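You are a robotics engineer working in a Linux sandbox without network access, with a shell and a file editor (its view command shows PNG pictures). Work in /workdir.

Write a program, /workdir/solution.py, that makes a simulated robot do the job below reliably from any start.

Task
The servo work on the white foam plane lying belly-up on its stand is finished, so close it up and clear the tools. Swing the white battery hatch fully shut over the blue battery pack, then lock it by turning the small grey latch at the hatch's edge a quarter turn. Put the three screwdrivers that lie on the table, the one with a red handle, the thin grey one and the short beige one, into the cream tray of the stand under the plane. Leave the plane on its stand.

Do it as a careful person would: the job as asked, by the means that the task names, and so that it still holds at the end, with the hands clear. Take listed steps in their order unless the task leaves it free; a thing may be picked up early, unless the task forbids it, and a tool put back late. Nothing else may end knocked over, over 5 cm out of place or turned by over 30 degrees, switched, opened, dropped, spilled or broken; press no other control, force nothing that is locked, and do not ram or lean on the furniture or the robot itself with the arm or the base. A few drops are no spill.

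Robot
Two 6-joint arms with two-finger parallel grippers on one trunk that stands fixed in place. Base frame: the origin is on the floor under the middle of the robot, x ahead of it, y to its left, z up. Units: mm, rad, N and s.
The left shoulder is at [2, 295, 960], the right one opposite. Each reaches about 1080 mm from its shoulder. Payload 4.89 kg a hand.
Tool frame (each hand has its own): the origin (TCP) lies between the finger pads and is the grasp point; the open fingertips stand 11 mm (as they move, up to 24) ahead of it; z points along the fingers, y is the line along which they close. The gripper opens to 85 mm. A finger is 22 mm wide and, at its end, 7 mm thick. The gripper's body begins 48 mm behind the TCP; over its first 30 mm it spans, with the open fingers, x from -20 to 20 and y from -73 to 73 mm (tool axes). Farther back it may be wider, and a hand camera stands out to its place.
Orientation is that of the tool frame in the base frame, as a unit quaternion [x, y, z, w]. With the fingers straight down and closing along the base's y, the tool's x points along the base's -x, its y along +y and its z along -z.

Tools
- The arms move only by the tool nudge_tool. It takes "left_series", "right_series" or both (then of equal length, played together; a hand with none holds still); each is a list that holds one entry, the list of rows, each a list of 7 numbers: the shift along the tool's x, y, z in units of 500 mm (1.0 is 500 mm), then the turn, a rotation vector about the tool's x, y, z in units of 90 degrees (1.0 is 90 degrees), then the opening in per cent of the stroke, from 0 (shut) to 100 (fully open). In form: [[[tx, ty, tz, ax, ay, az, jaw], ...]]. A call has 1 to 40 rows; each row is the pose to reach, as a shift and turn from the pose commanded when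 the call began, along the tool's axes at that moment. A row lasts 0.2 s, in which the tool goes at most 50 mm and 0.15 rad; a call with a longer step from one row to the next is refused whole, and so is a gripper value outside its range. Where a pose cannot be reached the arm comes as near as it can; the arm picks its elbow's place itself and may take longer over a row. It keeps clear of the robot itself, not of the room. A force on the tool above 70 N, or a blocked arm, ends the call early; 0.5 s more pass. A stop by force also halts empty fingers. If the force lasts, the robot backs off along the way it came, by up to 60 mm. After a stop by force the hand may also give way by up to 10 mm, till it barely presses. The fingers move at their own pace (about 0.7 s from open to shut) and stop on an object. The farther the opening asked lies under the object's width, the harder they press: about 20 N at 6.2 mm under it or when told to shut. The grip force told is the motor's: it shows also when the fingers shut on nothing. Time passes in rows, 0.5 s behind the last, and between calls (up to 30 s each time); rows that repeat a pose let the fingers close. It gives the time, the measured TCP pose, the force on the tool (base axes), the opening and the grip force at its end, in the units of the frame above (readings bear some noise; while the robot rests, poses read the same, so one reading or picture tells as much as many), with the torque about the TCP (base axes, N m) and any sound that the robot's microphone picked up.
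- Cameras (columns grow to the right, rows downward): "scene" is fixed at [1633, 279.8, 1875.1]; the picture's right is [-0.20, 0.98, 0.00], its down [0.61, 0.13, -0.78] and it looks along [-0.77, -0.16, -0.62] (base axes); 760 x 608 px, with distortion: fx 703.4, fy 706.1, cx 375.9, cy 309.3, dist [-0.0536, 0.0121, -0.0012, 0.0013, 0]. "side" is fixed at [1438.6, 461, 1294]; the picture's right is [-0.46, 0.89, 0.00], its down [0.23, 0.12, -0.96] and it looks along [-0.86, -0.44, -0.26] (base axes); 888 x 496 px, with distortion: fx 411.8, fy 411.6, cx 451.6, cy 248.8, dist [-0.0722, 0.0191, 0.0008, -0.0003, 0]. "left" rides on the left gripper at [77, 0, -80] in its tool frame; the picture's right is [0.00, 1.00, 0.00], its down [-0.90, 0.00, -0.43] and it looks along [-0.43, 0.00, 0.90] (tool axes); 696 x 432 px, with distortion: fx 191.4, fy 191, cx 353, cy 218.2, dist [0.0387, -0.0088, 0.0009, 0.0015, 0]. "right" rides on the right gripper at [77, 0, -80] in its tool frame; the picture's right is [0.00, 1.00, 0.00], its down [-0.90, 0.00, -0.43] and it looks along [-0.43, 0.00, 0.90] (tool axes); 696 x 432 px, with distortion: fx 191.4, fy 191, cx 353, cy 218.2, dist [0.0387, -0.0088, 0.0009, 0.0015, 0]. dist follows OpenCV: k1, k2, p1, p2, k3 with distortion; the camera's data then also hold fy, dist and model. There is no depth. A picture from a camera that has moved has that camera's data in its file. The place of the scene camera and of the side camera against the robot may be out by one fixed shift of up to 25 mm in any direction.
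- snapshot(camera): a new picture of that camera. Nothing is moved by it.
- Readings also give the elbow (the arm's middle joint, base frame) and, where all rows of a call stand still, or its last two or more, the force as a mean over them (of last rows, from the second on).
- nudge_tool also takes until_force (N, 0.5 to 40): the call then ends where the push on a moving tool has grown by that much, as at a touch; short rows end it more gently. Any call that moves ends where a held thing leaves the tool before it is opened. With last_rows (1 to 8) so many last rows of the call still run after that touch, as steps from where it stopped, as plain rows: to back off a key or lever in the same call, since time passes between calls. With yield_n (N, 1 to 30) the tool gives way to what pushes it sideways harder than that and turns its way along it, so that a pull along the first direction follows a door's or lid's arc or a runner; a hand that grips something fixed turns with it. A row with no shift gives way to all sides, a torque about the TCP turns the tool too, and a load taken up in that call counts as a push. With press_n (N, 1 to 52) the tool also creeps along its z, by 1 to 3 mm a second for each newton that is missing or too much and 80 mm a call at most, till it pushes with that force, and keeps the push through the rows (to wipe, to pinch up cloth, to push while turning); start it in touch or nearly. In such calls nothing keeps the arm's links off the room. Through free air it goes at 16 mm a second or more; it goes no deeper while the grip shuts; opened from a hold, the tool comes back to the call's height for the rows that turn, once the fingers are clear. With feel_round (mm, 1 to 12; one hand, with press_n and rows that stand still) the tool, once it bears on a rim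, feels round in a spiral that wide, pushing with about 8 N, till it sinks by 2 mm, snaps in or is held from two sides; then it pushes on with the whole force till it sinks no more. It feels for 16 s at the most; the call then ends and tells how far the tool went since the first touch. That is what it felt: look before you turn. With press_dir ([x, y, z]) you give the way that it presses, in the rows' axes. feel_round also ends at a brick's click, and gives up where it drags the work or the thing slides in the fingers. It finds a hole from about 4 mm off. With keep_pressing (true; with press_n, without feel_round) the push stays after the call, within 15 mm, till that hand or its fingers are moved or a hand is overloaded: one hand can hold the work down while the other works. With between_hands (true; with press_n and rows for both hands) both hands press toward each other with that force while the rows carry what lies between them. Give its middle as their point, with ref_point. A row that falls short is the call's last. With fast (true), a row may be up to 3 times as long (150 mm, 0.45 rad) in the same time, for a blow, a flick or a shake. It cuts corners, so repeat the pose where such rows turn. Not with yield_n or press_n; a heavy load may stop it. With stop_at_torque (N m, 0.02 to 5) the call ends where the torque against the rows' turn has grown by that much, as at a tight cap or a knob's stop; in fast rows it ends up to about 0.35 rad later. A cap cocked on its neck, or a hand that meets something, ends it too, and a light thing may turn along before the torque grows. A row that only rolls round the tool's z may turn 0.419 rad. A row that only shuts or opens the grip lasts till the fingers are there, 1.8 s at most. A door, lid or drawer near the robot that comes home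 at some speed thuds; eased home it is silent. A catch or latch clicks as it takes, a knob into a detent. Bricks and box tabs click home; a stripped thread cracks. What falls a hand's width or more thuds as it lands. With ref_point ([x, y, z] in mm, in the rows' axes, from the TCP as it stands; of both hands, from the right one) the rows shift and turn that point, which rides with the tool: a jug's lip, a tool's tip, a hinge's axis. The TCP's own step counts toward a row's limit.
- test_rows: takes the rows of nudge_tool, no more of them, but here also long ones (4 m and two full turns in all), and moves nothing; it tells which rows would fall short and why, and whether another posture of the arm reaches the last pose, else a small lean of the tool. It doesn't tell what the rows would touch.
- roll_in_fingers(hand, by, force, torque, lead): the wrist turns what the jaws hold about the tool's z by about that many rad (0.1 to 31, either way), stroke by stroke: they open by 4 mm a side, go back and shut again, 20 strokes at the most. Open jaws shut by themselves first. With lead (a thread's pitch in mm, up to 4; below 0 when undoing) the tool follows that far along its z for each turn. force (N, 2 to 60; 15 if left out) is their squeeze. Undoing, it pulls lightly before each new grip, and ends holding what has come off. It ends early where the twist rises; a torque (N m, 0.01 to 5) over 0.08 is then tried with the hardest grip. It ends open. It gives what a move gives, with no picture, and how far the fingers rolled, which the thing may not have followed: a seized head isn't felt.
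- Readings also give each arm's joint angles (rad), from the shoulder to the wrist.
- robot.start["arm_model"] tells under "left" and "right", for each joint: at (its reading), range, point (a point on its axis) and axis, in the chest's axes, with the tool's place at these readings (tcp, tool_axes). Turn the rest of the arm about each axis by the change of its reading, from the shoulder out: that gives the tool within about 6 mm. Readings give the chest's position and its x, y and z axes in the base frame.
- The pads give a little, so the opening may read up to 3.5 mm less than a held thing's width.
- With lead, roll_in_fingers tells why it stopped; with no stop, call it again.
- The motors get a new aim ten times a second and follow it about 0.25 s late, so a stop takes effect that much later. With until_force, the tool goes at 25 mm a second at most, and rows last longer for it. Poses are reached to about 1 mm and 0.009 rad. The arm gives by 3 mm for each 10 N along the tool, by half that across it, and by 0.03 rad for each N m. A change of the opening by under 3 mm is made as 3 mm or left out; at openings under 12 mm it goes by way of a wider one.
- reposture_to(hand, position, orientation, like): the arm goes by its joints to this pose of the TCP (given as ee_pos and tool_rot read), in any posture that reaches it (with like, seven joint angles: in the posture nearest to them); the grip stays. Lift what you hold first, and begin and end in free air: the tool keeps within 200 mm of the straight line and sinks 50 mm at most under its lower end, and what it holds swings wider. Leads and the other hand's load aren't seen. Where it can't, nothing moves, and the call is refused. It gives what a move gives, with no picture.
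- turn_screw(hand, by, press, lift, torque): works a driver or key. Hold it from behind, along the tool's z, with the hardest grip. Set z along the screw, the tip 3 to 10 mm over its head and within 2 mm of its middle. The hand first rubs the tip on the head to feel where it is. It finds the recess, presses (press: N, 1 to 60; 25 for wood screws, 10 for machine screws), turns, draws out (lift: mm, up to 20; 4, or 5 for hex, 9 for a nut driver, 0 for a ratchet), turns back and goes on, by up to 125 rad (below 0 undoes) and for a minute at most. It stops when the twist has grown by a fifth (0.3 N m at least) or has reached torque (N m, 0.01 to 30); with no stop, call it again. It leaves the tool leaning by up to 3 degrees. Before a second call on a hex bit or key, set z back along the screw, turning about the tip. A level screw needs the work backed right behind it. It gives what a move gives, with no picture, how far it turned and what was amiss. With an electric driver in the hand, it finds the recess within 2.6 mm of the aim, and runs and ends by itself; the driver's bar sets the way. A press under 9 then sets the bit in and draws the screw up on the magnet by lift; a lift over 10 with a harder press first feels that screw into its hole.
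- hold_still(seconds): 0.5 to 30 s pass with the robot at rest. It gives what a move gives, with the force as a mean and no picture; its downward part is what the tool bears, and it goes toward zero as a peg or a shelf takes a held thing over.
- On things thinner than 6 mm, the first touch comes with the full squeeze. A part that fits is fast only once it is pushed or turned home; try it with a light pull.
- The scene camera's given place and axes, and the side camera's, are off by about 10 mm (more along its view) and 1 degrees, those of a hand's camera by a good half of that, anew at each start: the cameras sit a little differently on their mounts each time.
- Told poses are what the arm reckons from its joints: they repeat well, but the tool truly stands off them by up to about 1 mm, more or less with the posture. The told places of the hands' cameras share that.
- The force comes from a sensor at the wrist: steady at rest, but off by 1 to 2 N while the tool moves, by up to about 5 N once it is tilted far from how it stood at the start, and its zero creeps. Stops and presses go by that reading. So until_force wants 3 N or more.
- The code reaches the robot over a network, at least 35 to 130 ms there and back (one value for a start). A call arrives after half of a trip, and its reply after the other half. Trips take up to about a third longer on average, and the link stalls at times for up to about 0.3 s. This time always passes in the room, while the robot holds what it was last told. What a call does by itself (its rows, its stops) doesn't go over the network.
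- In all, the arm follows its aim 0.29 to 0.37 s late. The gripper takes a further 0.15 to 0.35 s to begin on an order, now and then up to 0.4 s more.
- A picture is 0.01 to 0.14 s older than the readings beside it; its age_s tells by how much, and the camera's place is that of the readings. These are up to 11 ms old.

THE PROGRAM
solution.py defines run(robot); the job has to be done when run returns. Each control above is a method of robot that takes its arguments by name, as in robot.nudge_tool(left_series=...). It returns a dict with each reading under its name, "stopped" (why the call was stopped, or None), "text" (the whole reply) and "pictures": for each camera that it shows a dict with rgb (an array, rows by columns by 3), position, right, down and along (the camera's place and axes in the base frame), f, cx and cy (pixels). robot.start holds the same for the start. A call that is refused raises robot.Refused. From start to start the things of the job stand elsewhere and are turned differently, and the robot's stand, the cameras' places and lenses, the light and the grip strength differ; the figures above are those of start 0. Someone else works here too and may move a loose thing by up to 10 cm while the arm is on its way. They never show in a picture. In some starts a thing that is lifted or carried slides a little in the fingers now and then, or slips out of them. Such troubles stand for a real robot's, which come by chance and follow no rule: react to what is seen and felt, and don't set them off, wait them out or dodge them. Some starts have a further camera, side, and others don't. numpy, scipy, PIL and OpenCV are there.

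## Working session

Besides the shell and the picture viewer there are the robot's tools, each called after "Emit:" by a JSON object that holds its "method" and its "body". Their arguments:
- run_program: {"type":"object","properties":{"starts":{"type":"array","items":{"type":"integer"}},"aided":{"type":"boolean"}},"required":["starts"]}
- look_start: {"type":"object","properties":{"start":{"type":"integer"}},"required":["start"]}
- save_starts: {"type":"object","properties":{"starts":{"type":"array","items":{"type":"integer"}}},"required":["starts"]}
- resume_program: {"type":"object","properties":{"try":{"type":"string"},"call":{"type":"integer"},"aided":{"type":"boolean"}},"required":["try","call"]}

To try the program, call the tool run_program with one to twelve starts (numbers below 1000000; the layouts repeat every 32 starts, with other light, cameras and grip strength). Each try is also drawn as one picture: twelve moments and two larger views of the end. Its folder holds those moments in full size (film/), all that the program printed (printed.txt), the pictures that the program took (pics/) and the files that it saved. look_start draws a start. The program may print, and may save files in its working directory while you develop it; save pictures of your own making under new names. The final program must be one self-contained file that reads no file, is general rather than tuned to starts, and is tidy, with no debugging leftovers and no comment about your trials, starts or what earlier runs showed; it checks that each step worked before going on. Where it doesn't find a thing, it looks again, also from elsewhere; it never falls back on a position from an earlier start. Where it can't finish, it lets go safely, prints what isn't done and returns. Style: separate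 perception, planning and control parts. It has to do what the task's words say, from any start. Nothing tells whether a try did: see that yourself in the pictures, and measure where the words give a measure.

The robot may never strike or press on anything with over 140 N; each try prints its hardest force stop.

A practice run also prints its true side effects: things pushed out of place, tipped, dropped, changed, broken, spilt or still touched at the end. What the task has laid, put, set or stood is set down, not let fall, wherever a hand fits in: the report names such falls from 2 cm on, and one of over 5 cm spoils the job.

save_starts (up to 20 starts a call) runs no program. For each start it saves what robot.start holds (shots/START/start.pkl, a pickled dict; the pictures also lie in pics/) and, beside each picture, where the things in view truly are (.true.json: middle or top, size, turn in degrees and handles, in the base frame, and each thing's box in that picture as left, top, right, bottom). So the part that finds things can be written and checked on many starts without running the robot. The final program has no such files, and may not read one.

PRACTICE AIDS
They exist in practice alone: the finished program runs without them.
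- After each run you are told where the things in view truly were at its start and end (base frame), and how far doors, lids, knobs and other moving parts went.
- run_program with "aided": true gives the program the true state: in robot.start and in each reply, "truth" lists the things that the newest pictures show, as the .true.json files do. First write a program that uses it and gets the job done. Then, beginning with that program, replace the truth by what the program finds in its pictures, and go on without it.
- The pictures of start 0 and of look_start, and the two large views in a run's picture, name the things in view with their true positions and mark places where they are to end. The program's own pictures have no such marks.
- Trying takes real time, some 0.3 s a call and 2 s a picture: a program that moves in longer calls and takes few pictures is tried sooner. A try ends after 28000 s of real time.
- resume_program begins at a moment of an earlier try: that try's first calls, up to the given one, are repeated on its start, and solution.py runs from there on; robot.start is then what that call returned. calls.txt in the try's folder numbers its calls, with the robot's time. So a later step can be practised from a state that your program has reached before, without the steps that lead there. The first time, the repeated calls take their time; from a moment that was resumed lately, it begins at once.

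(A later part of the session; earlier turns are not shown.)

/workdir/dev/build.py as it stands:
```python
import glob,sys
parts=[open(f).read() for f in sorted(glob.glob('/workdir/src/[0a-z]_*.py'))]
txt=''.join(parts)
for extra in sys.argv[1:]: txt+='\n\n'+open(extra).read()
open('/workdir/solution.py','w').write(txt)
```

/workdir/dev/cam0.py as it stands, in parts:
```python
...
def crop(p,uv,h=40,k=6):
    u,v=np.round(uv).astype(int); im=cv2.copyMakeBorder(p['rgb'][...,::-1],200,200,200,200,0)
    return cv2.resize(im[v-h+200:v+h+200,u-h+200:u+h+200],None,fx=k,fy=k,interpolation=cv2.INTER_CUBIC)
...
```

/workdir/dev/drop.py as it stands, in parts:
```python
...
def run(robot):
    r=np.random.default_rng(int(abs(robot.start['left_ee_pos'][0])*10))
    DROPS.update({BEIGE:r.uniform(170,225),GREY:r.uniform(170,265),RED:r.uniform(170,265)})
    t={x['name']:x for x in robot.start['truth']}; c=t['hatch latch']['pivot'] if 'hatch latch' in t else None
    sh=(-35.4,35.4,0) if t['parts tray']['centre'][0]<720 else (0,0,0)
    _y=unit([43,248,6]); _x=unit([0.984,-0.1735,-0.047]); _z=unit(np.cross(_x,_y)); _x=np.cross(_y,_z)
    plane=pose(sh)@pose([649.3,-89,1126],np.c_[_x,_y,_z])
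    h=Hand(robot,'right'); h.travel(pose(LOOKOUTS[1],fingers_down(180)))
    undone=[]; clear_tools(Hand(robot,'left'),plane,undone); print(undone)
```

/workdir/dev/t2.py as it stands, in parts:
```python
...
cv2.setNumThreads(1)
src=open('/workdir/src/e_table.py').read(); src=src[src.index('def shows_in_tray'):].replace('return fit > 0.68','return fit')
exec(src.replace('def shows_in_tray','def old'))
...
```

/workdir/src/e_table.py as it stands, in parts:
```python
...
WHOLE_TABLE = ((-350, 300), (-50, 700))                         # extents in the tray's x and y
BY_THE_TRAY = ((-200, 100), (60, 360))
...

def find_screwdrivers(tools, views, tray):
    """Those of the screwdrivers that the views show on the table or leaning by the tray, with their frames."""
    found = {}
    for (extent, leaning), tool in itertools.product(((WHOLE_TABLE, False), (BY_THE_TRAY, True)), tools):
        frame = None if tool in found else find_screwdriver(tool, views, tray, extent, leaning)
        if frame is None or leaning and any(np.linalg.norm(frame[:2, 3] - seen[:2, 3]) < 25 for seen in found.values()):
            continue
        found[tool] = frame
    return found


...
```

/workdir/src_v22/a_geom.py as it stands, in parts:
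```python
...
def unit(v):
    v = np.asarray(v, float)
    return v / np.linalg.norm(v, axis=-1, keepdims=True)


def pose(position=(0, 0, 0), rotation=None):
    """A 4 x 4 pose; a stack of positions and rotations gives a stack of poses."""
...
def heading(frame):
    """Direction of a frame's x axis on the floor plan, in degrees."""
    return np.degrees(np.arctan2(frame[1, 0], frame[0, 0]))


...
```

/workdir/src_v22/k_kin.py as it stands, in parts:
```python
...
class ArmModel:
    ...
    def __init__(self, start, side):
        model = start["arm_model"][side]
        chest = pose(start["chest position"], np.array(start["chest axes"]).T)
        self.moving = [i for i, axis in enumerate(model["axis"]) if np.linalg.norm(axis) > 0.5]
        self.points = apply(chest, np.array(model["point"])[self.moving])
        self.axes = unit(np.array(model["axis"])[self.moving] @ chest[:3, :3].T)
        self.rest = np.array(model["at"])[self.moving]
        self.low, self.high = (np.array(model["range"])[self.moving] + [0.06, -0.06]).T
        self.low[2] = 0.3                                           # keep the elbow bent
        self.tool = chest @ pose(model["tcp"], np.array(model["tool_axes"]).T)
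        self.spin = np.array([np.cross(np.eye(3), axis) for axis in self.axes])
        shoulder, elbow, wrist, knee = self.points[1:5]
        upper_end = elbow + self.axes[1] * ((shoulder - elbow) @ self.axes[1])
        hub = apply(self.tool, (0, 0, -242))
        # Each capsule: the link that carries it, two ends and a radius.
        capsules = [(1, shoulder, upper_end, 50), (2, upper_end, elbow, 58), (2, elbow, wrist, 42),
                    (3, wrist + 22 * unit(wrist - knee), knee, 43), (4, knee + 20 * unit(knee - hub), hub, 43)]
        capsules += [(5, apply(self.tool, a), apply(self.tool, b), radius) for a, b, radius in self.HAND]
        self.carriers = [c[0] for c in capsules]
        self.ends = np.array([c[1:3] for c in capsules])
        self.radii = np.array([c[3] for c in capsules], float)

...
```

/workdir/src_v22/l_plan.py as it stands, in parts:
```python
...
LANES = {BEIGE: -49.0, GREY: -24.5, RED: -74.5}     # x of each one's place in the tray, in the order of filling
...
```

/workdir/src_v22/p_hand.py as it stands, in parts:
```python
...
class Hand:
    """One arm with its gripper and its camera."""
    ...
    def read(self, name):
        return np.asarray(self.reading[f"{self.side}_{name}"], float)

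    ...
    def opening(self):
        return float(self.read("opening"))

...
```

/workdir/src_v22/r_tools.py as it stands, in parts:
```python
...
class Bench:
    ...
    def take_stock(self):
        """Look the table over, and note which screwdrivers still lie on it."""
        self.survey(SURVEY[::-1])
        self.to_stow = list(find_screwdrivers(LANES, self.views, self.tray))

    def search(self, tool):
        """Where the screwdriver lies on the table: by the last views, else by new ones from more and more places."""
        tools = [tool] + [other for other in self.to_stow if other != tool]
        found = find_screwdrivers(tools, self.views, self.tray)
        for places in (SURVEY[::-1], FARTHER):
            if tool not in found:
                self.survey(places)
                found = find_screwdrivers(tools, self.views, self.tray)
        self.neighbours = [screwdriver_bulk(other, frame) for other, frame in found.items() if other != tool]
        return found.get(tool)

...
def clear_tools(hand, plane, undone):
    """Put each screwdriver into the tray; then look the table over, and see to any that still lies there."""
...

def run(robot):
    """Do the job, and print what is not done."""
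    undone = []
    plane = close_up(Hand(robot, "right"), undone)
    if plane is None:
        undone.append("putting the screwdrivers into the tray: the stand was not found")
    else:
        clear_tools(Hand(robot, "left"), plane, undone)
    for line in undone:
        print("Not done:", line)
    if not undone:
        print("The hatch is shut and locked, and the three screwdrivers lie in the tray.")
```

```bash
cd /workdir && python3 - <<'E'
p='src/e_table.py'; s=open(p).read()
old=s[s.index('def find_screwdrivers'):s.index('        frame = None if tool in found')]
new='''def find_screwdrivers(tools, views, tray):
    """Those of the screwdrivers that the views show on the table or leaning by the tray, with their frames."""
    found, longest_first = {}, sorted(tools, key=lambda tool: tool.butt)    # a short one may fit on a long one
    for (extent, leaning), tool in itertools.product(((WHOLE_TABLE, False), (BY_THE_TRAY, True)), longest_first):
'''
s=s.replace(old,new); open(p,'w').write(s)
p='src/r_tools.py'; s=open(p).read()
s=s.replace('''        tools = [tool] + [other for other in self.to_stow if other != tool]
        found = find_screwdrivers(tools, self.views, self.tray)
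''','''        found = find_screwdrivers(self.to_stow, self.views, self.tray)
''').replace("                found = find_screwdrivers(tools, self.views, self.tray)","                found = find_screwdrivers(self.to_stow, self.views, self.tray)")
s=s.replace("self.to_stow = list(find_screwdrivers(LANES, self.views, self.tray))","found = find_screwdrivers(LANES, self.views, self.tray)\n        self.to_stow = [tool for tool in LANES if tool in found]")
open(p,'w').write(s)
E
sed -n '/^class ArmModel/,/def /p' src/k_kin.py; grep -n "start" src/k_kin.py
cat > dev/trace.py <<'E'
np.set_printoptions(suppress=True,linewidth=220,precision=1)
def _where(b,f): return 'None' if f is None else '%s slope %.0f yaw %.0f'%((np.linalg.inv(b.tray)@f)[:3,3].round(),np.degrees(np.arcsin(f[2,0])),heading(f))
def NOTE(*a):
    with open('notes.txt','a') as f: print(*[x.name.split()[-2] if isinstance(x,Screwdriver) else x for x in a],file=f)
def _wrap(name,fmt):
    g=getattr(Bench,name)
    def w(self,*a):
        try: r=g(self,*a)
        except Trouble as e: NOTE(self.hand.reading['clock'],name,'TROUBLE',e); raise
        NOTE(self.hand.reading['clock'],name,*fmt(self,a,r)); return r
    setattr(Bench,name,w)
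_wrap('search',lambda b,a,r:(a[0],_where(b,r)))
_wrap('approach',lambda b,a,r:(None,) if r is None else (_where(b,r.lying),r.hold,'lean %.0f'%np.degrees(np.arccos(-(r.lying@r.grasp)[2,2]))))
_wrap('reach_down',lambda b,a,r:(r,))
_wrap('move_over',lambda b,a,r:(r,b.hand.opening()))
_wrap('in_tray',lambda b,a,r:(a[0],r))
_wrap('take_stock',lambda b,a,r:tuple(b.to_stow))
E
python3 - <<'E'
import pickle,glob
st=pickle.load(open('/workdir/shots/8/start.pkl','rb'))
open('/workdir/dev/res616.py','w').write('_ARM='+repr(st['arm_model'])+'''
def run(robot):
    print('arm_model' in robot.start); robot.start.setdefault('arm_model',_ARM)
    _y=unit([43,248,6]); _x=unit([0.984,-0.1735,-0.047]); _z=unit(np.cross(_x,_y)); _x=np.cross(_y,_z)
    plane=pose((-35.4,35.4,0))@pose([649.3,-89,1126],np.c_[_x,_y,_z])
    undone=[]; clear_tools(Hand(robot,'left'),plane,undone); print(undone)
''')
E
python3 dev/build.py dev/trace.py dev/res616.py && python3 -c "import solution"
```

```text
class ArmModel:
    """An arm's kinematics and bulk, from the description that the robot gives at the start."""

    # The hand as capsules in the tool frame: two ends and a radius.
    HAND = [((0, 0, -262), (0, 0, -105), 44), ((0, -40, -62), (0, 40, -62), 26),
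            ((40, 0, -110), (78, 0, -86), 24), ((-45, 0, -120), (-45, 0, -100), 25)]

    def __init__(self, start, side):
6:    """An arm's kinematics and bulk, from the description that the robot gives at the start."""
12:    def __init__(self, start, side):
13:        model = start["arm_model"][side]
14:        chest = pose(start["chest position"], np.array(start["chest axes"]).T)
35:        """How each link has moved from where it was at the start."""
71:def capsule_gaps(starts, ends, balls):
73:    along = (ends - starts)[:, None]
74:    offsets = balls[None, :, :3] - starts[:, None]
```

Emit:
{"method": "resume_program", "body": {"try": "019_start616", "call": 80, "aided": true}}

```text
start 616: the program ran to its end; ended at 400 s after 93 calls; force stops 0; side effects: none; picture: runs/023_start616/film.png
truly, at the start (base frame, mm): battery hatch middle [686.0, -105.0, 1166.0], turned to 80.0 degrees (shut 0.0, open 165.0); hatch latch middle [615.0, -51.0, 1131.0], turned to 90.0 degrees (shut 0.0, open 90.0); flat screwdriver middle [717.0, 370.0, 770.0], turned 170.0 degrees; parts tray middle [705.0, -36.0, 797.0], turned 168.0 degrees; fine screwdriver middle [681.0, 267.0, 768.0], turned 135.0 degrees; pocket screwdriver middle [605.0, 202.0, 766.0], turned 135.0 degrees; right main wheel middle [611.0, 73.0, 1200.0], turned to -0.2 degrees (shut 0.0, open 360.0); elevator link adjuster middle [211.0, -20.0, 1092.0], turned to 360.0 degrees (shut 0.0, open 1080.0); elevator middle [173.0, 25.0, 1068.0], turned to 3.0 degrees (shut 0.0, open 30.0); left main wheel middle [567.0, -175.0, 1194.0], turned to -0.2 degrees (shut 0.0, open 360.0)
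truly, at the end (base frame, mm): battery hatch middle [691.0, -66.0, 1121.0], turned to -0.0 degrees (shut 0.0, open 165.0); hatch latch middle [617.0, -55.0, 1131.0], turned to 0.4 degrees (shut 0.0, open 90.0); flat screwdriver middle [644.0, 32.0, 798.0], turned -102.0 degrees; parts tray middle [705.0, -38.0, 797.0], turned 169.0 degrees; fine screwdriver middle [693.0, 22.0, 797.0], turned -101.0 degrees; pocket screwdriver middle [674.0, 59.0, 795.0], turned -101.0 degrees; left main wheel middle [567.0, -176.0, 1192.0], turned to -0.1 degrees (shut 0.0, open 360.0); right main wheel middle [610.0, 72.0, 1200.0], turned to -0.0 degrees (shut 0.0, open 360.0); elevator trim slider middle [907.0, 146.0, 815.0], slid to 0.0 (shut -9.0, open 9.0); foam trainer plane middle [553.0, -41.0, 1037.0], turned 170.0 degrees; elevator stick middle [925.0, 115.0, 831.0], turned to -0.0 degrees (shut 0.0, open 25.0); servo tester knob middle [855.0, 425.0, 785.0], turned to -120.0 degrees (shut -120.0, open 120.0); servo horn middle [813.0, 459.0, 788.0], turned to -45.0 degrees (shut 0.0, open 60.0); transmitter power switch middle [949.0, 160.0, 814.0], slid to 11.0 (shut 0.0, open 11.0); servo tester middle [849.0, 431.0, 773.0], turned 135.0 degrees; aileron gimbal middle [925.0, 115.0, 802.0], turned to 0.0 degrees (shut 0.0, open 25.0)
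truly, parts that move: battery hatch turns from 0 (shut) to 165 (open) degrees: 80 at the start, -0 to 80 on the way, -0 at the end; hatch latch turns from 0 (shut) to 90 (open) degrees: 90 at the start, 0.4 to 90 on the way, 0.4 at the end; right main wheel turns from 0 (shut) to 360 (open) degrees: -0.2 at the start, -0.2 to -0 on the way, -0 at the end; elevator link adjuster turns from 0 (shut) to 1080 (open) degrees: 360 at the start, 360 to 360 on the way, 360 at the end; elevator turns from 0 (shut) to 30 (open) degrees: 3 at the start, 3 to 3.4 on the way, 3.4 at the end; left main wheel turns from 0 (shut) to 360 (open) degrees: -0.2 at the start, -0.2 to -0.1 on the way, -0.1 at the end; nose wheel turns from 0 (shut) to 360 (open) degrees: -0.2 at the start, -0.2 to -0.1 on the way, -0.1 at the end; nose gear turns from 0 (shut) to 40 (open) degrees: 0 at the start, 0 to 0 on the way, 0 at the end
True
[]
```

```bash
cd /workdir && cat runs/023_start616/notes.txt; sed -n 1,70p src/k_kin.py
```

```text
220.3 search beige None
234.3 in_tray beige True
234.3 search grey [-24. 170. -24.] slope 59 yaw -112
244.8 approach [-25. 171. -23.] slope 59 yaw -112 Hold(along=0, width=16.6, opening=32.6) lean 59
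256.5 reach_down True
260.2 move_over False 0.0
292.0 search grey [-27. 168. -23.] slope 62 yaw -107
300.2 approach [-29. 170. -23.] slope 62 yaw -106 Hold(along=0, width=16.6, opening=32.6) lean 62
311.1 reach_down True
328.2 move_over True 17.7
339.6 in_tray grey True
339.6 search red [-29. 402. -44.] slope 0 yaw 170
350.9 approach [-32. 403. -44.] slope 0 yaw 169 Hold(along=0, width=20.0, opening=36.0) lean 5
361.0 reach_down True
383.2 move_over True 22.0
390.6 in_tray red True
400.4 take_stock


# ======================================================================== planning: the arm and the room it has

class ArmModel:
    """An arm's kinematics and bulk, from the description that the robot gives at the start."""

    # The hand as capsules in the tool frame: two ends and a radius.
    HAND = [((0, 0, -262), (0, 0, -105), 44), ((0, -40, -62), (0, 40, -62), 26),
            ((40, 0, -110), (78, 0, -86), 24), ((-45, 0, -120), (-45, 0, -100), 25)]

    def __init__(self, start, side):
        model = start["arm_model"][side]
        chest = pose(start["chest position"], np.array(start["chest axes"]).T)
        self.moving = [i for i, axis in enumerate(model["axis"]) if np.linalg.norm(axis) > 0.5]
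        self.points = apply(chest, np.array(model["point"])[self.moving])
        self.axes = unit(np.array(model["axis"])[self.moving] @ chest[:3, :3].T)
        self.rest = np.array(model["at"])[self.moving]
        self.low, self.high = (np.array(model["range"])[self.moving] + [0.06, -0.06]).T
        self.low[2] = 0.3                                           # keep the elbow bent
        self.tool = chest @ pose(model["tcp"], np.array(model["tool_axes"]).T)
        self.spin = np.array([np.cross(np.eye(3), axis) for axis in self.axes])
        shoulder, elbow, wrist, knee = self.points[1:5]
        upper_end = elbow + self.axes[1] * ((shoulder - elbow) @ self.axes[1])
        hub = apply(self.tool, (0, 0, -242))
        # Each capsule: the link that carries it, two ends and a radius.
        capsules = [(1, shoulder, upper_end, 50), (2, upper_end, elbow, 58), (2, elbow, wrist, 42),
                    (3, wrist + 22 * unit(wrist - knee), knee, 43), (4, knee + 20 * unit(knee - hub), hub, 43)]
        capsules += [(5, apply(self.tool, a), apply(self.tool, b), radius) for a, b, radius in self.HAND]
        self.carriers = [c[0] for c in capsules]
        self.ends = np.array([c[1:3] for c in capsules])
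        self.radii = np.array([c[3] for c in capsules], float)

    def links(self, joints):
        """How each link has moved from where it was at the start."""
        angles = (joints - self.rest)[:, None, None]
        turns = np.eye(3) + np.sin(angles) * self.spin + (1 - np.cos(angles)) * self.spin @ self.spin
        steps = pose(self.points - np.einsum("nij,nj->ni", turns, self.points), turns)
        return np.array(list(itertools.accumulate(steps, np.matmul)))

    def solve(self, target, joints):
        """The joint angles next to the given ones that reach the target, or None."""
        for _ in range(25):
            links = self.links(joints)
            tool = links[-1] @ self.tool
            twist = Rotation.from_matrix(target[:3, :3] @ tool[:3, :3].T).as_rotvec()
            error = np.r_[(target[:3, 3] - tool[:3, 3]) / 300, twist]
            if np.abs(error).max() < 1e-3:
                return joints if np.all((joints > self.low) & (joints < self.high)) else None
            axes = np.einsum("nij,nj->ni", links[:, :3, :3], self.axes)
            points = np.einsum("nij,nj->ni", links[:, :3, :3], self.points) + links[:, :3, 3]
            jacobian = np.hstack([np.cross(axes, tool[:3, 3] - points) / 300, axes]).T
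            step = jacobian.T @ np.linalg.solve(jacobian @ jacobian.T + 1e-4 * np.eye(6), error)
            joints = joints + step * min(1.0, 0.4 / np.abs(step).max())
        return None

    def reach(self, target):
        """The joint angles, in the arm's first posture, for a target with the fingers about down; or None."""
        joints = self.solve(pose(target[:3, 3], fingers_down(180)), self.rest)
        if joints is None:
            joints = self.rest
        roll = wrapped(np.degrees(joints[5]) + np.sign(self.axes[5] @ self.tool[:3, 2]) * (180 - heading(target)))
        return self.solve(target, np.r_[joints[:5], np.radians(roll)])

    def gaps(self, joints, balls):
        """For each part of the arm, its distance from the nearest ball (rows of x, y, z and radius)."""
        ends = apply(self.links(joints)[self.carriers], self.ends)
        return capsule_gaps(ends[:, 0], ends[:, 1], balls).min(axis=1) - self.radii
```

```bash
cd /workdir && sed -e 's/r.uniform(170,225)/r.uniform(135,185)/; s/r.uniform(170,265)/r.uniform(125,190)/g' dev/drop.py > dev/drop2.py && grep uniform dev/drop2.py && python3 dev/build.py dev/trace.py dev/drop2.py && python3 -c "import solution"
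```

```text
    DROPS.update({BEIGE:r.uniform(135,185),GREY:r.uniform(125,190),RED:r.uniform(125,190)})
```

Emit:
{"method": "run_program", "body": {"starts": [1,2,7,9,12], "aided": true}}

```text
start 1: the program ran to its end; ended at 258 s after 124 calls; force stops 0; side effects: fine screwdriver was let fall 3 cm into its place; picture: runs/024_start1/film.png
truly, at the start (base frame, mm): battery hatch middle [721.0, -140.0, 1166.0], turned to 80.0 degrees (shut 0.0, open 165.0); hatch latch middle [650.0, -86.0, 1131.0], turned to 90.0 degrees (shut 0.0, open 90.0); flat screwdriver middle [776.0, 322.0, 770.0], turned -54.0 degrees; parts tray middle [741.0, -72.0, 797.0], turned 168.0 degrees; fine screwdriver middle [716.0, 232.0, 768.0], turned 135.0 degrees; pocket screwdriver middle [640.0, 166.0, 766.0], turned 135.0 degrees; elevator link adjuster middle [246.0, -55.0, 1092.0], turned to 360.0 degrees (shut 0.0, open 1080.0); elevator middle [209.0, -11.0, 1068.0], turned to 3.0 degrees (shut 0.0, open 30.0); right main wheel middle [646.0, 38.0, 1200.0], turned to -0.2 degrees (shut 0.0, open 360.0); rudder middle [181.0, -3.0, 976.0], turned to -3.0 degrees (shut 0.0, open 35.0)
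truly, at the end (base frame, mm): battery hatch middle [721.0, -140.0, 1166.0], turned to 80.0 degrees (shut 0.0, open 165.0); hatch latch middle [650.0, -86.0, 1131.0], turned to 90.0 degrees (shut 0.0, open 90.0); flat screwdriver middle [677.0, -1.0, 798.0], turned -101.0 degrees; parts tray middle [738.0, -71.0, 797.0], turned 169.0 degrees; fine screwdriver middle [727.0, 8.0, 807.0], turned -101.0 degrees; pocket screwdriver middle [720.0, 23.0, 795.0], turned -90.0 degrees; left main wheel middle [603.0, -210.0, 1193.0], turned to -0.2 degrees (shut 0.0, open 360.0); right main wheel middle [646.0, 38.0, 1200.0], turned to -0.1 degrees (shut 0.0, open 360.0); hook-and-loop tab middle [698.0, -79.0, 1087.0], turned 170.0 degrees; blue pack plug middle [778.0, -94.0, 1082.0], turned 170.0 degrees; elevator trim slider middle [942.0, 111.0, 815.0], slid to 0.0 (shut -9.0, open 9.0); foam trainer plane middle [589.0, -76.0, 1037.0], turned 170.0 degrees; elevator stick middle [960.0, 80.0, 831.0], turned to -0.0 degrees (shut 0.0, open 25.0); battery pack middle [694.0, -108.0, 1074.0], turned 170.0 degrees; servo tester knob middle [890.0, 390.0, 785.0], turned to -120.0 degrees (shut -120.0, open 120.0); servo horn middle [849.0, 424.0, 788.0], turned to -45.0 degrees (shut 0.0, open 60.0)
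truly, parts that move: battery hatch turns from 0 (shut) to 165 (open) degrees: 80 at the start, 80 to 80 on the way, 80 at the end; hatch latch turns from 0 (shut) to 90 (open) degrees: 90 at the start, 90 to 90 on the way, 90 at the end; elevator link adjuster turns from 0 (shut) to 1080 (open) degrees: 360 at the start, 360 to 360 on the way, 360 at the end; elevator turns from 0 (shut) to 30 (open) degrees: 3 at the start, 3 to 3 on the way, 3 at the end; right main wheel turns from 0 (shut) to 360 (open) degrees: -0.2 at the start, -0.2 to -0.1 on the way, -0.1 at the end; rudder turns from 0 (shut) to 35 (open) degrees: -3 at the start, -3 to -3 on the way, -3 at the end; left main wheel turns from 0 (shut) to 360 (open) degrees: -0.2 at the start, -0.2 to -0.2 on the way, -0.2 at the end; elevator stick turns from 0 (shut) to 25 (open) degrees: -0 at the start, -0 to -0 on the way, -0 at the end
['putting the thin grey screwdriver into the tray: it was not found']

start 2: the program ran to its end; ended at 290 s after 129 calls; force stops 0; side effects: fine screwdriver was let fall 2 cm into its place; picture: runs/024_start2/film.png
truly, at the start (base frame, mm): battery hatch middle [721.0, -140.0, 1166.0], turned to 80.0 degrees (shut 0.0, open 165.0); hatch latch middle [650.0, -86.0, 1131.0], turned to 90.0 degrees (shut 0.0, open 90.0); flat screwdriver middle [823.0, 315.0, 770.0], turned -37.0 degrees; parts tray middle [741.0, -72.0, 797.0], turned 168.0 degrees; fine screwdriver middle [716.0, 232.0, 768.0], turned 135.0 degrees; pocket screwdriver middle [640.0, 166.0, 766.0], turned 135.0 degrees; elevator middle [209.0, -11.0, 1068.0], turned to 3.0 degrees (shut 0.0, open 30.0); elevator link adjuster middle [246.0, -55.0, 1092.0],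 turned to 360.0 degrees (shut 0.0, open 1080.0); right main wheel middle [646.0, 38.0, 1200.0], turned to -0.2 degrees (shut 0.0, open 360.0); rudder middle [181.0, -3.0, 976.0], turned to -3.0 degrees (shut 0.0, open 35.0)
truly, at the end (base frame, mm): battery hatch middle [721.0, -140.0, 1166.0], turned to 80.0 degrees (shut 0.0, open 165.0); hatch latch middle [650.0, -86.0, 1131.0], turned to 90.0 degrees (shut 0.0, open 90.0); flat screwdriver middle [676.0, -1.0, 798.0], turned -101.0 degrees; parts tray middle [737.0, -70.0, 797.0], turned 169.0 degrees; fine screwdriver middle [722.0, 12.0, 807.0], turned -96.0 degrees; pocket screwdriver middle [714.0, 14.0, 795.0], turned -104.0 degrees; left main wheel middle [603.0, -210.0, 1193.0], turned to -0.2 degrees (shut 0.0, open 360.0); right main wheel middle [646.0, 38.0, 1200.0], turned to -0.1 degrees (shut 0.0, open 360.0); elevator trim slider middle [942.0, 111.0, 815.0], slid to 0.0 (shut -9.0, open 9.0); foam trainer plane middle [589.0, -76.0, 1037.0], turned 170.0 degrees; elevator stick middle [960.0, 80.0, 831.0], turned to -0.0 degrees (shut 0.0, open 25.0); servo tester knob middle [890.0, 390.0, 785.0], turned to -120.0 degrees (shut -120.0, open 120.0); servo horn middle [849.0, 424.0, 788.0], turned to -45.0 degrees (shut 0.0, open 60.0); transmitter power switch middle [984.0, 124.0, 814.0], slid to 11.0 (shut 0.0, open 11.0); battery lead middle [768.0, -120.0, 1089.0]; servo tester middle [884.0, 396.0, 773.0], turned 135.0 degrees
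truly, parts that move: battery hatch turns from 0 (shut) to 165 (open) degrees: 80 at the start, 80 to 80 on the way, 80 at the end; hatch latch turns from 0 (shut) to 90 (open) degrees: 90 at the start, 90 to 90 on the way, 90 at the end; elevator turns from 0 (shut) to 30 (open) degrees: 3 at the start, 3 to 3 on the way, 3 at the end; elevator link adjuster turns from 0 (shut) to 1080 (open) degrees: 360 at the start, 360 to 360 on the way, 360 at the end; right main wheel turns from 0 (shut) to 360 (open) degrees: -0.2 at the start, -0.2 to -0.1 on the way, -0.1 at the end; rudder turns from 0 (shut) to 35 (open) degrees: -3 at the start, -3 to -3 on the way, -3 at the end; left main wheel turns from 0 (shut) to 360 (open) degrees: -0.2 at the start, -0.2 to -0.2 on the way, -0.2 at the end; elevator trim slider slides from -9 (shut) to 9 (open) mm: 0 at the start, 0 to 0 on the way, 0 at the end
[]

start 7: the program ran to its end; ended at 754 s after 352 calls; force stops 0; side effects: flat screwdriver was let fall 3 cm into its place; picture: runs/024_start7/film.png
truly, at the start (base frame, mm): battery hatch middle [686.0, -105.0, 1166.0], turned to 80.0 degrees (shut 0.0, open 165.0); hatch latch middle [615.0, -51.0, 1131.0], turned to 90.0 degrees (shut 0.0, open 90.0); flat screwdriver middle [774.0, 302.0, 770.0], turned -12.0 degrees; parts tray middle [705.0, -36.0, 797.0], turned 168.0 degrees; fine screwdriver middle [681.0, 267.0, 768.0], turned 135.0 degrees; pocket screwdriver middle [605.0, 202.0, 766.0], turned 135.0 degrees; left main wheel middle [567.0, -175.0, 1194.0], turned to -0.2 degrees (shut 0.0, open 360.0); elevator link adjuster middle [211.0, -20.0, 1092.0], turned to 360.0 degrees (shut 0.0, open 1080.0); right main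 wheel middle [611.0, 73.0, 1200.0], turned to -0.2 degrees (shut 0.0, open 360.0); rudder link adjuster middle [219.0, 45.0, 1033.0], turned to -360.0 degrees (shut 0.0, open 1080.0); elevator middle [173.0, 25.0, 1068.0], turned to 3.0 degrees (shut 0.0, open 30.0); foam trainer plane middle [554.0, -41.0, 1037.0], turned 170.0 degrees; battery strap middle [656.0, -80.0, 1086.0], its own corners [[661.0, -94.0, 1064.0], [645.0, -92.0, 1065.0], [653.0, -53.0, 1090.0], [669.0, -56.0, 1089.0]], 79% lying open; hook-and-loop tab middle [663.0, -44.0, 1087.0], turned 170.0 degrees; battery pack middle [659.0, -72.0, 1074.0], turned 170.0 degrees; rudder middle [146.0, 33.0, 976.0], turned to -3.0 degrees (shut 0.0, open 35.0)
truly, at the end (base frame, mm): battery hatch middle [686.0, -105.0, 1166.0], turned to 79.9 degrees (shut 0.0, open 165.0); hatch latch middle [615.0, -51.0, 1131.0], turned to 90.0 degrees (shut 0.0, open 90.0); flat screwdriver middle [649.0, 27.0, 798.0], turned -106.0 degrees; parts tray middle [705.0, -37.0, 797.0], turned 169.0 degrees; fine screwdriver middle [679.0, 40.0, 806.0], turned -102.0 degrees; pocket screwdriver middle [605.0, 157.0, 766.0], turned -130.0 degrees; left main wheel middle [567.0, -175.0, 1193.0], turned to -0.1 degrees (shut 0.0, open 360.0); right main wheel middle [611.0, 73.0, 1200.0], turned to -0.1 degrees (shut 0.0, open 360.0); hook-and-loop tab middle [663.0, -44.0, 1087.0], turned 170.0 degrees; blue pack plug middle [743.0, -59.0, 1082.0], turned 170.0 degrees; elevator trim slider middle [907.0, 146.0, 815.0], slid to 0.0 (shut -9.0, open 9.0); foam trainer plane middle [554.0, -41.0, 1037.0], turned 170.0 degrees; elevator stick middle [925.0, 115.0, 831.0], turned to -0.0 degrees (shut 0.0, open 25.0);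 battery pack middle [659.0, -72.0, 1074.0], turned 170.0 degrees; servo tester knob middle [855.0, 425.0, 785.0], turned to -120.0 degrees (shut -120.0, open 120.0); servo horn middle [813.0, 459.0, 788.0], turned to -45.0 degrees (shut 0.0, open 60.0)
truly, parts that move: battery hatch turns from 0 (shut) to 165 (open) degrees: 80 at the start, 79.9 to 80 on the way, 79.9 at the end; hatch latch turns from 0 (shut) to 90 (open) degrees: 90 at the start, 90 to 90 on the way, 90 at the end; left main wheel turns from 0 (shut) to 360 (open) degrees: -0.2 at the start, -0.2 to -0.1 on the way, -0.1 at the end; elevator link adjuster turns from 0 (shut) to 1080 (open) degrees: 360 at the start, 360 to 360 on the way, 360 at the end; right main wheel turns from 0 (shut) to 360 (open) degrees: -0.2 at the start, -0.2 to -0.1 on the way, -0.1 at the end; rudder link adjuster turns from 0 (shut) to 1080 (open) degrees: -360 at the start, -360 to -360 on the way, -360 at the end; elevator turns from 0 (shut) to 30 (open) degrees: 3 at the start, 3 to 3 on the way, 3 at the end; rudder turns from 0 (shut) to 35 (open) degrees: -3 at the start, -3 to -3 on the way, -3 at the end
['putting the short beige screwdriver into the tray: it could not be held', 'putting the thin grey screwdriver into the tray: the arm has no room to take it', 'putting the red screwdriver into the tray: it was not found']

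start 9: the program ran to its end; ended at 313 s after 141 calls; force stops 0; side effects: flat screwdriver was let fall 2 cm into its place; fine screwdriver was let fall 4 cm into its place; picture: runs/024_start9/film.png
truly, at the start (base frame, mm): battery hatch middle [721.0, -140.0, 1166.0], turned to 80.0 degrees (shut 0.0, open 165.0); hatch latch middle [650.0, -86.0, 1131.0], turned to 90.0 degrees (shut 0.0, open 90.0); flat screwdriver middle [780.0, 337.0, 770.0], turned 97.0 degrees; parts tray middle [741.0, -72.0, 797.0], turned 168.0 degrees; fine screwdriver middle [716.0, 232.0, 768.0], turned 135.0 degrees; pocket screwdriver middle [640.0, 166.0, 766.0], turned 135.0 degrees; left main wheel middle [603.0, -210.0, 1194.0], turned to -0.2 degrees (shut 0.0, open 360.0); elevator link adjuster middle [246.0, -55.0, 1092.0], turned to 360.0 degrees (shut 0.0, open 1080.0); right main wheel middle [646.0, 38.0, 1200.0], turned to -0.2 degrees (shut 0.0, open 360.0); elevator middle [209.0, -11.0, 1068.0], turned to 3.0 degrees (shut 0.0, open 30.0); rudder link adjuster middle [255.0, 10.0, 1033.0], turned to -360.0 degrees (shut 0.0, open 1080.0); rudder middle [181.0, -3.0, 976.0], turned to -3.0 degrees (shut 0.0, open 35.0); foam trainer plane middle [589.0, -76.0, 1037.0], turned 170.0 degrees; battery strap middle [692.0, -115.0, 1086.0], its own corners [[696.0, -130.0, 1064.0], [680.0, -127.0, 1065.0], [688.0, -88.0, 1090.0], [704.0, -91.0, 1089.0]], 79% lying open; hook-and-loop tab middle [698.0, -79.0, 1087.0], turned 170.0 degrees; battery pack middle [694.0, -108.0, 1074.0], turned 170.0 degrees
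truly, at the end (base frame, mm): battery hatch middle [721.0, -140.0, 1166.0], turned to 80.0 degrees (shut 0.0, open 165.0); hatch latch middle [650.0, -86.0, 1131.0], turned to 90.0 degrees (shut 0.0, open 90.0); flat screwdriver middle [688.0, 30.0, 810.0], turned -102.0 degrees; parts tray middle [741.0, -72.0, 797.0], turned 168.0 degrees; fine screwdriver middle [735.0, -10.0, 797.0], turned -102.0 degrees; pocket screwdriver middle [708.0, 19.0, 795.0], turned 78.0 degrees; left main wheel middle [603.0, -210.0, 1193.0], turned to -0.2 degrees (shut 0.0, open 360.0); right main wheel middle [646.0, 38.0, 1200.0], turned to -0.2 degrees (shut 0.0, open 360.0); hook-and-loop tab middle [698.0, -79.0, 1087.0], turned 170.0 degrees; elevator trim slider middle [942.0, 111.0, 815.0], slid to 0.0 (shut -9.0, open 9.0); foam trainer plane middle [589.0, -76.0, 1037.0], turned 170.0 degrees; elevator stick middle [960.0, 80.0, 831.0], turned to -0.0 degrees (shut 0.0, open 25.0); servo tester knob middle [890.0, 390.0, 785.0], turned to -120.0 degrees (shut -120.0, open 120.0); battery pack middle [694.0, -108.0, 1074.0], turned 170.0 degrees; servo horn middle [849.0, 424.0, 788.0], turned to -45.0 degrees (shut 0.0, open 60.0); transmitter power switch middle [984.0, 124.0, 814.0], slid to 11.0 (shut 0.0, open 11.0)
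truly, parts that move: battery hatch turns from 0 (shut) to 165 (open) degrees: 80 at the start, 80 to 80 on the way, 80 at the end; hatch latch turns from 0 (shut) to 90 (open) degrees: 90 at the start, 90 to 90 on the way, 90 at the end; left main wheel turns from 0 (shut) to 360 (open) degrees: -0.2 at the start, -0.2 to -0.2 on the way, -0.2 at the end; elevator link adjuster turns from 0 (shut) to 1080 (open) degrees: 360 at the start, 360 to 360 on the way, 360 at the end; right main wheel turns from 0 (shut) to 360 (open) degrees: -0.2 at the start, -0.2 to -0.2 on the way, -0.2 at the end; elevator turns from 0 (shut) to 30 (open) degrees: 3 at the start, 3 to 3 on the way, 3 at the end; rudder link adjuster turns from 0 (shut) to 1080 (open) degrees: -360 at the start, -360 to -360 on the way, -360 at the end; rudder turns from 0 (shut) to 35 (open) degrees: -3 at the start, -3 to -3 on the way, -3 at the end
['putting the red screwdriver into the tray: it was not found']

start 12: the program ran to its end; ended at 269 s after 126 calls; force stops 0; side effects: none; picture: runs/024_start12/film.png
truly, at the start (base frame, mm): battery hatch middle [721.0, -140.0, 1166.0], turned to 80.0 degrees (shut 0.0, open 165.0); hatch latch middle [650.0, -86.0, 1131.0], turned to 90.0 degrees (shut 0.0, open 90.0); flat screwdriver middle [923.0, 283.0, 770.0], turned -130.0 degrees; parts tray middle [741.0, -72.0, 797.0], turned 168.0 degrees; fine screwdriver middle [716.0, 232.0, 768.0], turned 135.0 degrees; pocket screwdriver middle [640.0, 166.0, 766.0], turned 135.0 degrees; elevator link adjuster middle [246.0, -55.0, 1092.0], turned to 360.0 degrees (shut 0.0, open 1080.0); elevator middle [209.0, -11.0, 1068.0], turned to 3.0 degrees (shut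 0.0, open 30.0); right main wheel middle [646.0, 38.0, 1200.0], turned to -0.2 degrees (shut 0.0, open 360.0); rudder middle [181.0, -3.0, 976.0], turned to -3.0 degrees (shut 0.0, open 35.0)
truly, at the end (base frame, mm): battery hatch middle [721.0, -140.0, 1166.0], turned to 80.0 degrees (shut 0.0, open 165.0); hatch latch middle [650.0, -86.0, 1131.0], turned to 90.0 degrees (shut 0.0, open 90.0); flat screwdriver middle [677.0, 0.0, 798.0], turned -101.0 degrees; parts tray middle [738.0, -70.0, 797.0], turned 169.0 degrees; fine screwdriver middle [724.0, -7.0, 797.0], turned -102.0 degrees; pocket screwdriver middle [558.0, 111.0, 766.0], turned 141.0 degrees; left main wheel middle [603.0, -210.0, 1193.0], turned to -0.2 degrees (shut 0.0, open 360.0); right main wheel middle [646.0, 38.0, 1200.0], turned to -0.1 degrees (shut 0.0, open 360.0); elevator trim slider middle [942.0, 111.0, 815.0], slid to 0.0 (shut -9.0, open 9.0); foam trainer plane middle [589.0, -76.0, 1037.0], turned 170.0 degrees; elevator stick middle [960.0, 80.0, 831.0], turned to -0.0 degrees (shut 0.0, open 25.0); servo tester knob middle [890.0, 390.0, 785.0], turned to -120.0 degrees (shut -120.0, open 120.0); servo horn middle [849.0, 424.0, 788.0], turned to -45.0 degrees (shut 0.0, open 60.0); transmitter power switch middle [984.0, 124.0, 814.0], slid to 11.0 (shut 0.0, open 11.0); battery lead middle [768.0, -120.0, 1089.0]; servo tester middle [884.0, 396.0, 773.0], turned 135.0 degrees
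truly, parts that move: battery hatch turns from 0 (shut) to 165 (open) degrees: 80 at the start, 80 to 80 on the way, 80 at the end; hatch latch turns from 0 (shut) to 90 (open) degrees: 90 at the start, 90 to 90 on the way, 90 at the end; elevator link adjuster turns from 0 (shut) to 1080 (open) degrees: 360 at the start, 360 to 360 on the way, 360 at the end; elevator turns from 0 (shut) to 30 (open) degrees: 3 at the start, 3 to 3 on the way, 3 at the end; right main wheel turns from 0 (shut) to 360 (open) degrees: -0.2 at the start, -0.2 to -0.1 on the way, -0.1 at the end; rudder turns from 0 (shut) to 35 (open) degrees: -3 at the start, -3 to -3 on the way, -3 at the end; left main wheel turns from 0 (shut) to 360 (open) degrees: -0.2 at the start, -0.2 to -0.2 on the way, -0.2 at the end; elevator stick turns from 0 (shut) to 25 (open) degrees: -0 at the start, -0 to -0 on the way, -0 at the end
['putting the short beige screwdriver into the tray: the arm has no room to take it']
```

```bash
cd /workdir && for d in runs/024_*; do echo == $d; cut -c1-130 $d/notes.txt | grep -v "reach_down True" | awk '/DROPPED/{k=($2=="beige")?"pocket":($2=="grey")?"fine":"flat"} !/truth/||index($0,k)'; done
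```

```text
== runs/024_start1
13.9 search beige [-126.  199.  -48.] slope 0 yaw 135
28.0 approach [-125.  199.  -48.] slope 0 yaw 135 Hold(along=0, width=13.0, opening=29.0) lean 10
DROPPED beige 141.07749832076547
   truth pocket screwdriver [-45.  89. -20.] -93.0
52.5 move_over False 0.0
86.1 search beige None
96.2 in_tray beige True
96.2 search grey [-48. 268. -46.] slope 0 yaw 135
105.9 approach [-50. 269. -46.] slope 0 yaw 135 Hold(along=0, width=16.6, opening=32.6) lean 5
DROPPED grey 147.37291182230234
   truth fine screwdriver [-27.  75.  -8.] -102.0
132.0 move_over False 0.0
159.5 search grey None
167.7 in_tray grey False
170.5 search red [-73. 418. -44.] slope 0 yaw -54
175.0 approach [-72. 418. -44.] slope 0 yaw -54 Hold(along=0, width=20.0, opening=36.0) lean 5
DROPPED red 169.16245231179607
   truth flat screwdriver [-72. 153.  10.] -104.0
197.5 move_over False 0.6
210.1 search red [-78. 293. -44.] slope 0 yaw -96
216.8 approach [-79. 293. -44.] slope 0 yaw -96 Hold(along=0, width=20.0, opening=36.0) lean 5
241.2 move_over True 22.1
248.4 in_tray red True
257.7 take_stock
== runs/024_start12
14.6 search beige [-126.  199.  -48.] slope 0 yaw 135
28.7 approach [-125.  198.  -48.] slope 0 yaw 135 Hold(along=0, width=13.0, opening=29.0) lean 10
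42.6 move_over False 0.0
56.9 search beige [-194.  131.  -48.] slope 0 yaw 141
56.9 approach TROUBLE the arm has no room to take it
64.4 search grey [-49. 267. -46.] slope 0 yaw 135
75.2 approach [-49. 268. -46.] slope 0 yaw 135 Hold(along=0, width=16.6, opening=32.6) lean 5
DROPPED grey 187.34026536578665
   truth fine screwdriver [-33. 173. -12.] -94.0
102.0 move_over False 3.8
116.8 search grey [-37. 210. -32.] slope 31 yaw -95
128.8 approach [-37. 210. -32.] slope 32 yaw -95 Hold(along=0, width=16.6, opening=32.6) lean 37
154.6 move_over True 17.8
162.1 in_tray grey True
162.1 search red [128. 417. -44.] slope 0 yaw -131
168.3 approach [127. 416. -44.] slope 0 yaw -130 Hold(along=-9, width=20.0, opening=36.0) lean 0
DROPPED red 179.74581754011075
   truth flat screwdriver [-75. 180. -13.] -102.0
191.6 move_over False 0.7
204.1 search red [-71. 358. -44.] slope 0 yaw -94
208.4 approach [-71. 357. -44.] slope 0 yaw -94 Hold(along=0, width=20.0, opening=36.0) lean 5
235.6 move_over True 22.0
243.8 in_tray red True
253.6 take_stock beige
253.6 search beige [-194.  131.  -48.] slope 0 yaw 141
253.6 approach TROUBLE the arm has no room to take it
269.2 take_stock beige
== runs/024_start2
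14.3 search beige [-126.  199.  -48.] slope 0 yaw 135
32.9 approach [-127.  200.  -48.] slope 0 yaw 135 Hold(along=0, width=13.0, opening=29.0) lean 10
DROPPED beige 172.14125111652453
   truth pocket screwdriver [-67. 220. -49.] 87.0
58.8 move_over False 0.0
71.3 search beige [-65. 195. -48.] slope 0 yaw 87
81.3 approach [-64. 195. -48.] slope 0 yaw 87 Hold(along=0, width=13.0, opening=29.0) lean 0
113.1 move_over True 14.0
120.5 in_tray beige True
120.5 search grey [-48. 267. -46.] slope 0 yaw 135
132.3 approach [-49. 268. -46.] slope 0 yaw 135 Hold(along=0, width=16.6, opening=32.6) lean 5
DROPPED grey 137.0730387832224
   truth fine screwdriver [-35.  78.  -8.] -98.0
157.9 move_over False 0.0
183.5 search grey None
191.2 in_tray grey True
191.2 search red [-31. 411. -44.] slope 0 yaw -37
197.4 approach [-30. 411. -44.] slope 0 yaw -37 Hold(along=0, width=20.0, opening=36.0) lean 5
DROPPED red 161.2254250533329
   truth flat screwdriver [-73. 149.  17.] -104.0
221.5 move_over False 0.0
233.9 search red [-70. 279. -44.] slope 0 yaw 79
242.3 approach [-69. 280. -44.] slope 0 yaw 79 Hold(along=0, width=20.0, opening=36.0) lean 5
273.2 move_over True 22.0
280.6 in_tray red True
290.2 take_stock
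== runs/024_start7
14.4 search beige [-126.  199.  -48.] slope 0 yaw 135
29.7 approach [-125.  199.  -48.] slope 0 yaw 135 Hold(along=9, width=13.0, opening=29.0) lean 15
DROPPED beige 165.89010867786993
   truth pocket screwdriver [-70. 178. -10.] -33.0
54.3 move_over False 0.0
87.4 search beige None
98.9 in_tray beige False
101.9 search grey [-48. 267. -46.] slope 0 yaw 135
117.5 approach [-50. 268. -46.] slope 0 yaw 135 Hold(along=0, width=16.6, opening=32.6) lean 0
DROPPED grey 156.9861985995077
   truth fine screwdriver [-44.  76.  -9.] -101.0
144.0 move_over False 0.0
172.9 search grey [-67. 185. -21.] slope 79 yaw 61
172.9 approach TROUBLE the arm has no room to take it
180.2 search red [-39. 344. -44.] slope 0 yaw -11
186.5 approach [-37. 345. -44.] slope 0 yaw -12 Hold(along=0, width=20.0, opening=36.0) lean 5
DROPPED red 125.19823611679956
   truth flat screwdriver [-71.  73.  -7.] -105.0
208.7 move_over False 0.0
236.2 search red None
248.1 in_tray red False
260.6 take_stock beige
260.6 search beige [-82. 194. -48.] slope 0 yaw -137
269.9 approach [-82. 194. -48.] slope 0 yaw -137 Hold(along=0, width=13.0, opening=29.0) lean 5
311.4 move_over False 14.0
327.4 search beige [-80. 194. -48.] slope 0 yaw -137
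331.7 approach [-81. 194. -48.] slope 0 yaw -137 Hold(along=-9, width=13.0, opening=29.0) lean 0
372.1 move_over False 14.0
388.2 search beige [-80. 193. -48.] slope 0 yaw -137
393.5 approach [-80. 193. -48.] slope 0 yaw -137 Hold(along=-9, width=13.0, opening=29.0) lean 0
435.6 move_over False 14.0
451.8 search beige [-79. 193. -48.] slope 0 yaw -137
457.0 approach [-80. 193. -48.] slope 0 yaw -136 Hold(along=-9, width=13.0, opening=29.0) lean 0
497.5 move_over False 14.0
513.4 search beige [-79. 193. -48.] slope 0 yaw -137
518.8 approach [-79. 193. -48.] slope 0 yaw -136 Hold(along=-9, width=13.0, opening=29.0) lean 0
560.0 move_over False 14.0
576.1 search beige [-78. 193. -48.] slope 0 yaw -136
580.0 approach [-79. 193. -48.] slope 0 yaw -136 Hold(along=-9, width=13.0, opening=29.0) lean 0
616.1 move_over False 14.0
631.2 search beige [-131.  190.  -48.] slope 0 yaw -127
635.3 approach [-132.  190.  -48.] slope 0 yaw -127 Hold(along=0, width=13.0, opening=29.0) lean 10
675.9 move_over False 12.7
691.4 search beige [-128.  190.  -48.] slope 0 yaw -128
695.0 approach [-128.  190.  -48.] slope 0 yaw -128 Hold(along=0, width=13.0, opening=29.0) lean 10
735.4 move_over False 12.7
753.4 take_stock beige
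== runs/024_start9
14.4 search beige [-126.  199.  -48.] slope 0 yaw 135
27.8 approach [-127.  199.  -48.] slope 0 yaw 134 Hold(along=0, width=13.0, opening=29.0) lean 10
DROPPED beige 164.48819527470567
   truth pocket screwdriver [-54. 155. -11.] 56.0
55.9 move_over False 0.0
69.0 search beige [-45. 174. -48.] slope 0 yaw 56
77.3 approach [-45. 173. -48.] slope 0 yaw 55 Hold(along=48, width=3.5, opening=16) lean 0
104.8 move_over True 4.0
112.1 in_tray beige True
112.1 search grey [-49. 267. -46.] slope 0 yaw 135
124.6 approach [-50. 268. -46.] slope 0 yaw 135 Hold(along=0, width=16.6, opening=32.6) lean 5
138.7 move_over False 0.0
157.5 search grey [-99. 207. -46.] slope 0 yaw 135
167.7 approach [-100.  208.  -46.] slope 0 yaw 135 Hold(along=0, width=16.6, opening=32.6) lean 0
DROPPED grey 144.8188271159284
   truth fine screwdriver [-18.  59. -19.] -102.0
194.5 move_over False 0.0
222.8 search grey None
230.9 in_tray grey True
230.9 search red [-32. 371. -44.] slope 0 yaw 97
239.8 approach [-32. 372. -44.] slope 0 yaw 97 Hold(along=0, width=20.0, opening=36.0) lean 5
DROPPED red 163.7668701439391
   truth flat screwdriver [-72.  88.  -6.] -102.0
266.5 move_over False 0.0
292.7 search red None
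299.8 in_tray red False
312.9 take_stock
```

```bash
cd /workdir && cat dev/simshift.py | head -40; cat dev/sim.py | head -30; sed -n 9,22p runs/024_start12/calls.txt | tr '\n' ';'; python3 - <<'E'
from PIL import Image
import glob
fs=sorted(glob.glob('runs/024_start12/pics/*_left.png'))[1:]
print([f[-12:-9] for f in fs])
W=Image.new('RGB',(1500,400))
W.paste(Image.open(fs[6]).crop((100,100,400,340)).resize((500,400),Image.BICUBIC),(0,0))
W.paste(Image.open(fs[7]).crop((100,0,400,240)).resize((500,400),Image.BICUBIC),(500,0))
f=sorted(glob.glob('runs/024_start12/film/*'))
print(f[-3:])
im=Image.open([x for x in f if 'scene' in x or x.endswith('.png') or x.endswith('.jpg')][4]); print(im.size)
W.paste(im.crop((330,290,580,490)).resize((500,400),Image.BICUBIC),(1000,0))
W.save('/tmp/z12.png')
E
```

```text
from sim import *
if __name__=='__main__':
    start=int(sys.argv[1]); tool={'b':BEIGE,'g':GREY,'r':RED}[sys.argv[2]]
    g=list(range(-100,101,20))
    jobs=[(start,tool,(x,y)) for y in g[::-1] for x in g if x*x+y*y<=100**2]
    with mp.Pool(2) as pool: R=dict(zip([j[2] for j in jobs],pool.map(trial,jobs,1)))
    tr=truth_of(start); L=np.linalg.inv(tr['tray'])@tr[tool]
    print(start,tool.name,L[:3,3],heading(L),'max time',max(r[2] for r in R.values()))
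    print('     '+''.join('%6d'%(L[0,3]+x) for x in g))
    for y in g[::-1]:
        row=''
        for x in g:
            if (x,y) not in R: row+='      '; continue
            o,w,t=R[x,y]
            row+='%6s'%('F'+o[0][5:8] if o[-1].startswith('FAIL') else '%.0f'%w[0])
        print('%5d'%(L[1,3]+y)+row)
    print(set(o[0][-1] for o in R.values() if o[0][-1].startswith('FAIL')))
"""Kinematics-only stand-in: runs Bench.stow with true poses in place of perception."""
from common import *
import multiprocessing as mp
def NOTE(*a): pass
import common; common.NOTE=NOTE
class SimHand(Hand):
    def __init__(s,st,side):
        s.side=side; s.arm=ArmModel(st,side); s.q=s.arm.rest.copy(); s.grip=STROKE; s.obstacles=np.zeros((1,4)); s.yard=None; s.p=s.arm.tool.copy(); s.worst=(99,0); s.held=0; s.rows=0; s.floor=None; s.mount=TOLD_MOUNT; s.reading=None
    def pose(s): return s.p
    def joints(s): return s.q
    def opening(s): return max(s.grip,s.held)
    def play(s,poses,**o):
        for p in poses:
            q=s.arm.solve(p,s.q)
            if q is None: return False
            s.q,s.p=q,p; s.rows+=1
            g=s.arm.gaps(q,s.obstacles)
            if g.min()<s.worst[0]: s.worst=(round(g.min(),1),int(g.argmin()))
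            if o and s.floor(p): return True
        return False
    def look(s): return None
    def calibrate(s): return []
def trial(job):
    start,tool,shift=job[:3]
    st=pickle.load(open(f'/workdir/shots/{start}/start.pkl','rb')); tr=truth_of(start)
    if len(job)>3:
        c=pose(tr['tray'][:3,3]); M=pose((*job[3][:2],0))@c@pose(rotation=turned('z',job[3][2]))@np.linalg.inv(c); tr={k:M@v for k,v in tr.items()}
    T=tr['tray']
    if shift is not None: tr[tool]=pose(T[:3,:3]@np.r_[shift,0])@tr[tool]
    hand=SimHand(st,'left'); state={'in':set()}
9 14.6 s snapshot;10 28.7 s nudge_tool;11 28.8 s snapshot;12 31.7 s nudge_tool;13 33.2 s nudge_tool;14 34.3 s nudge_tool;15 39.1 s nudge_tool;16 40.2 s nudge_tool;17 42.6 s nudge_tool;18 44.9 s nudge_tool;19 46.4 s nudge_tool;20 48.9 s nudge_tool;21 49.0 s snapshot;22 51.1 s nudge_tool;['004', '006', '009', '011', '014', '027', '029', '032', '034', '040', '060', '062', '064', '067', '070', '087', '090', '106', '108', '110', '113', '115', '133', '135', '137', '140', '142', '147', '149', '151', '153']
['runs/024_start12/film/09_204s.png', 'runs/024_start12/film/10_236s.png', 'runs/024_start12/film/11_269s.png']
(640, 400)
```

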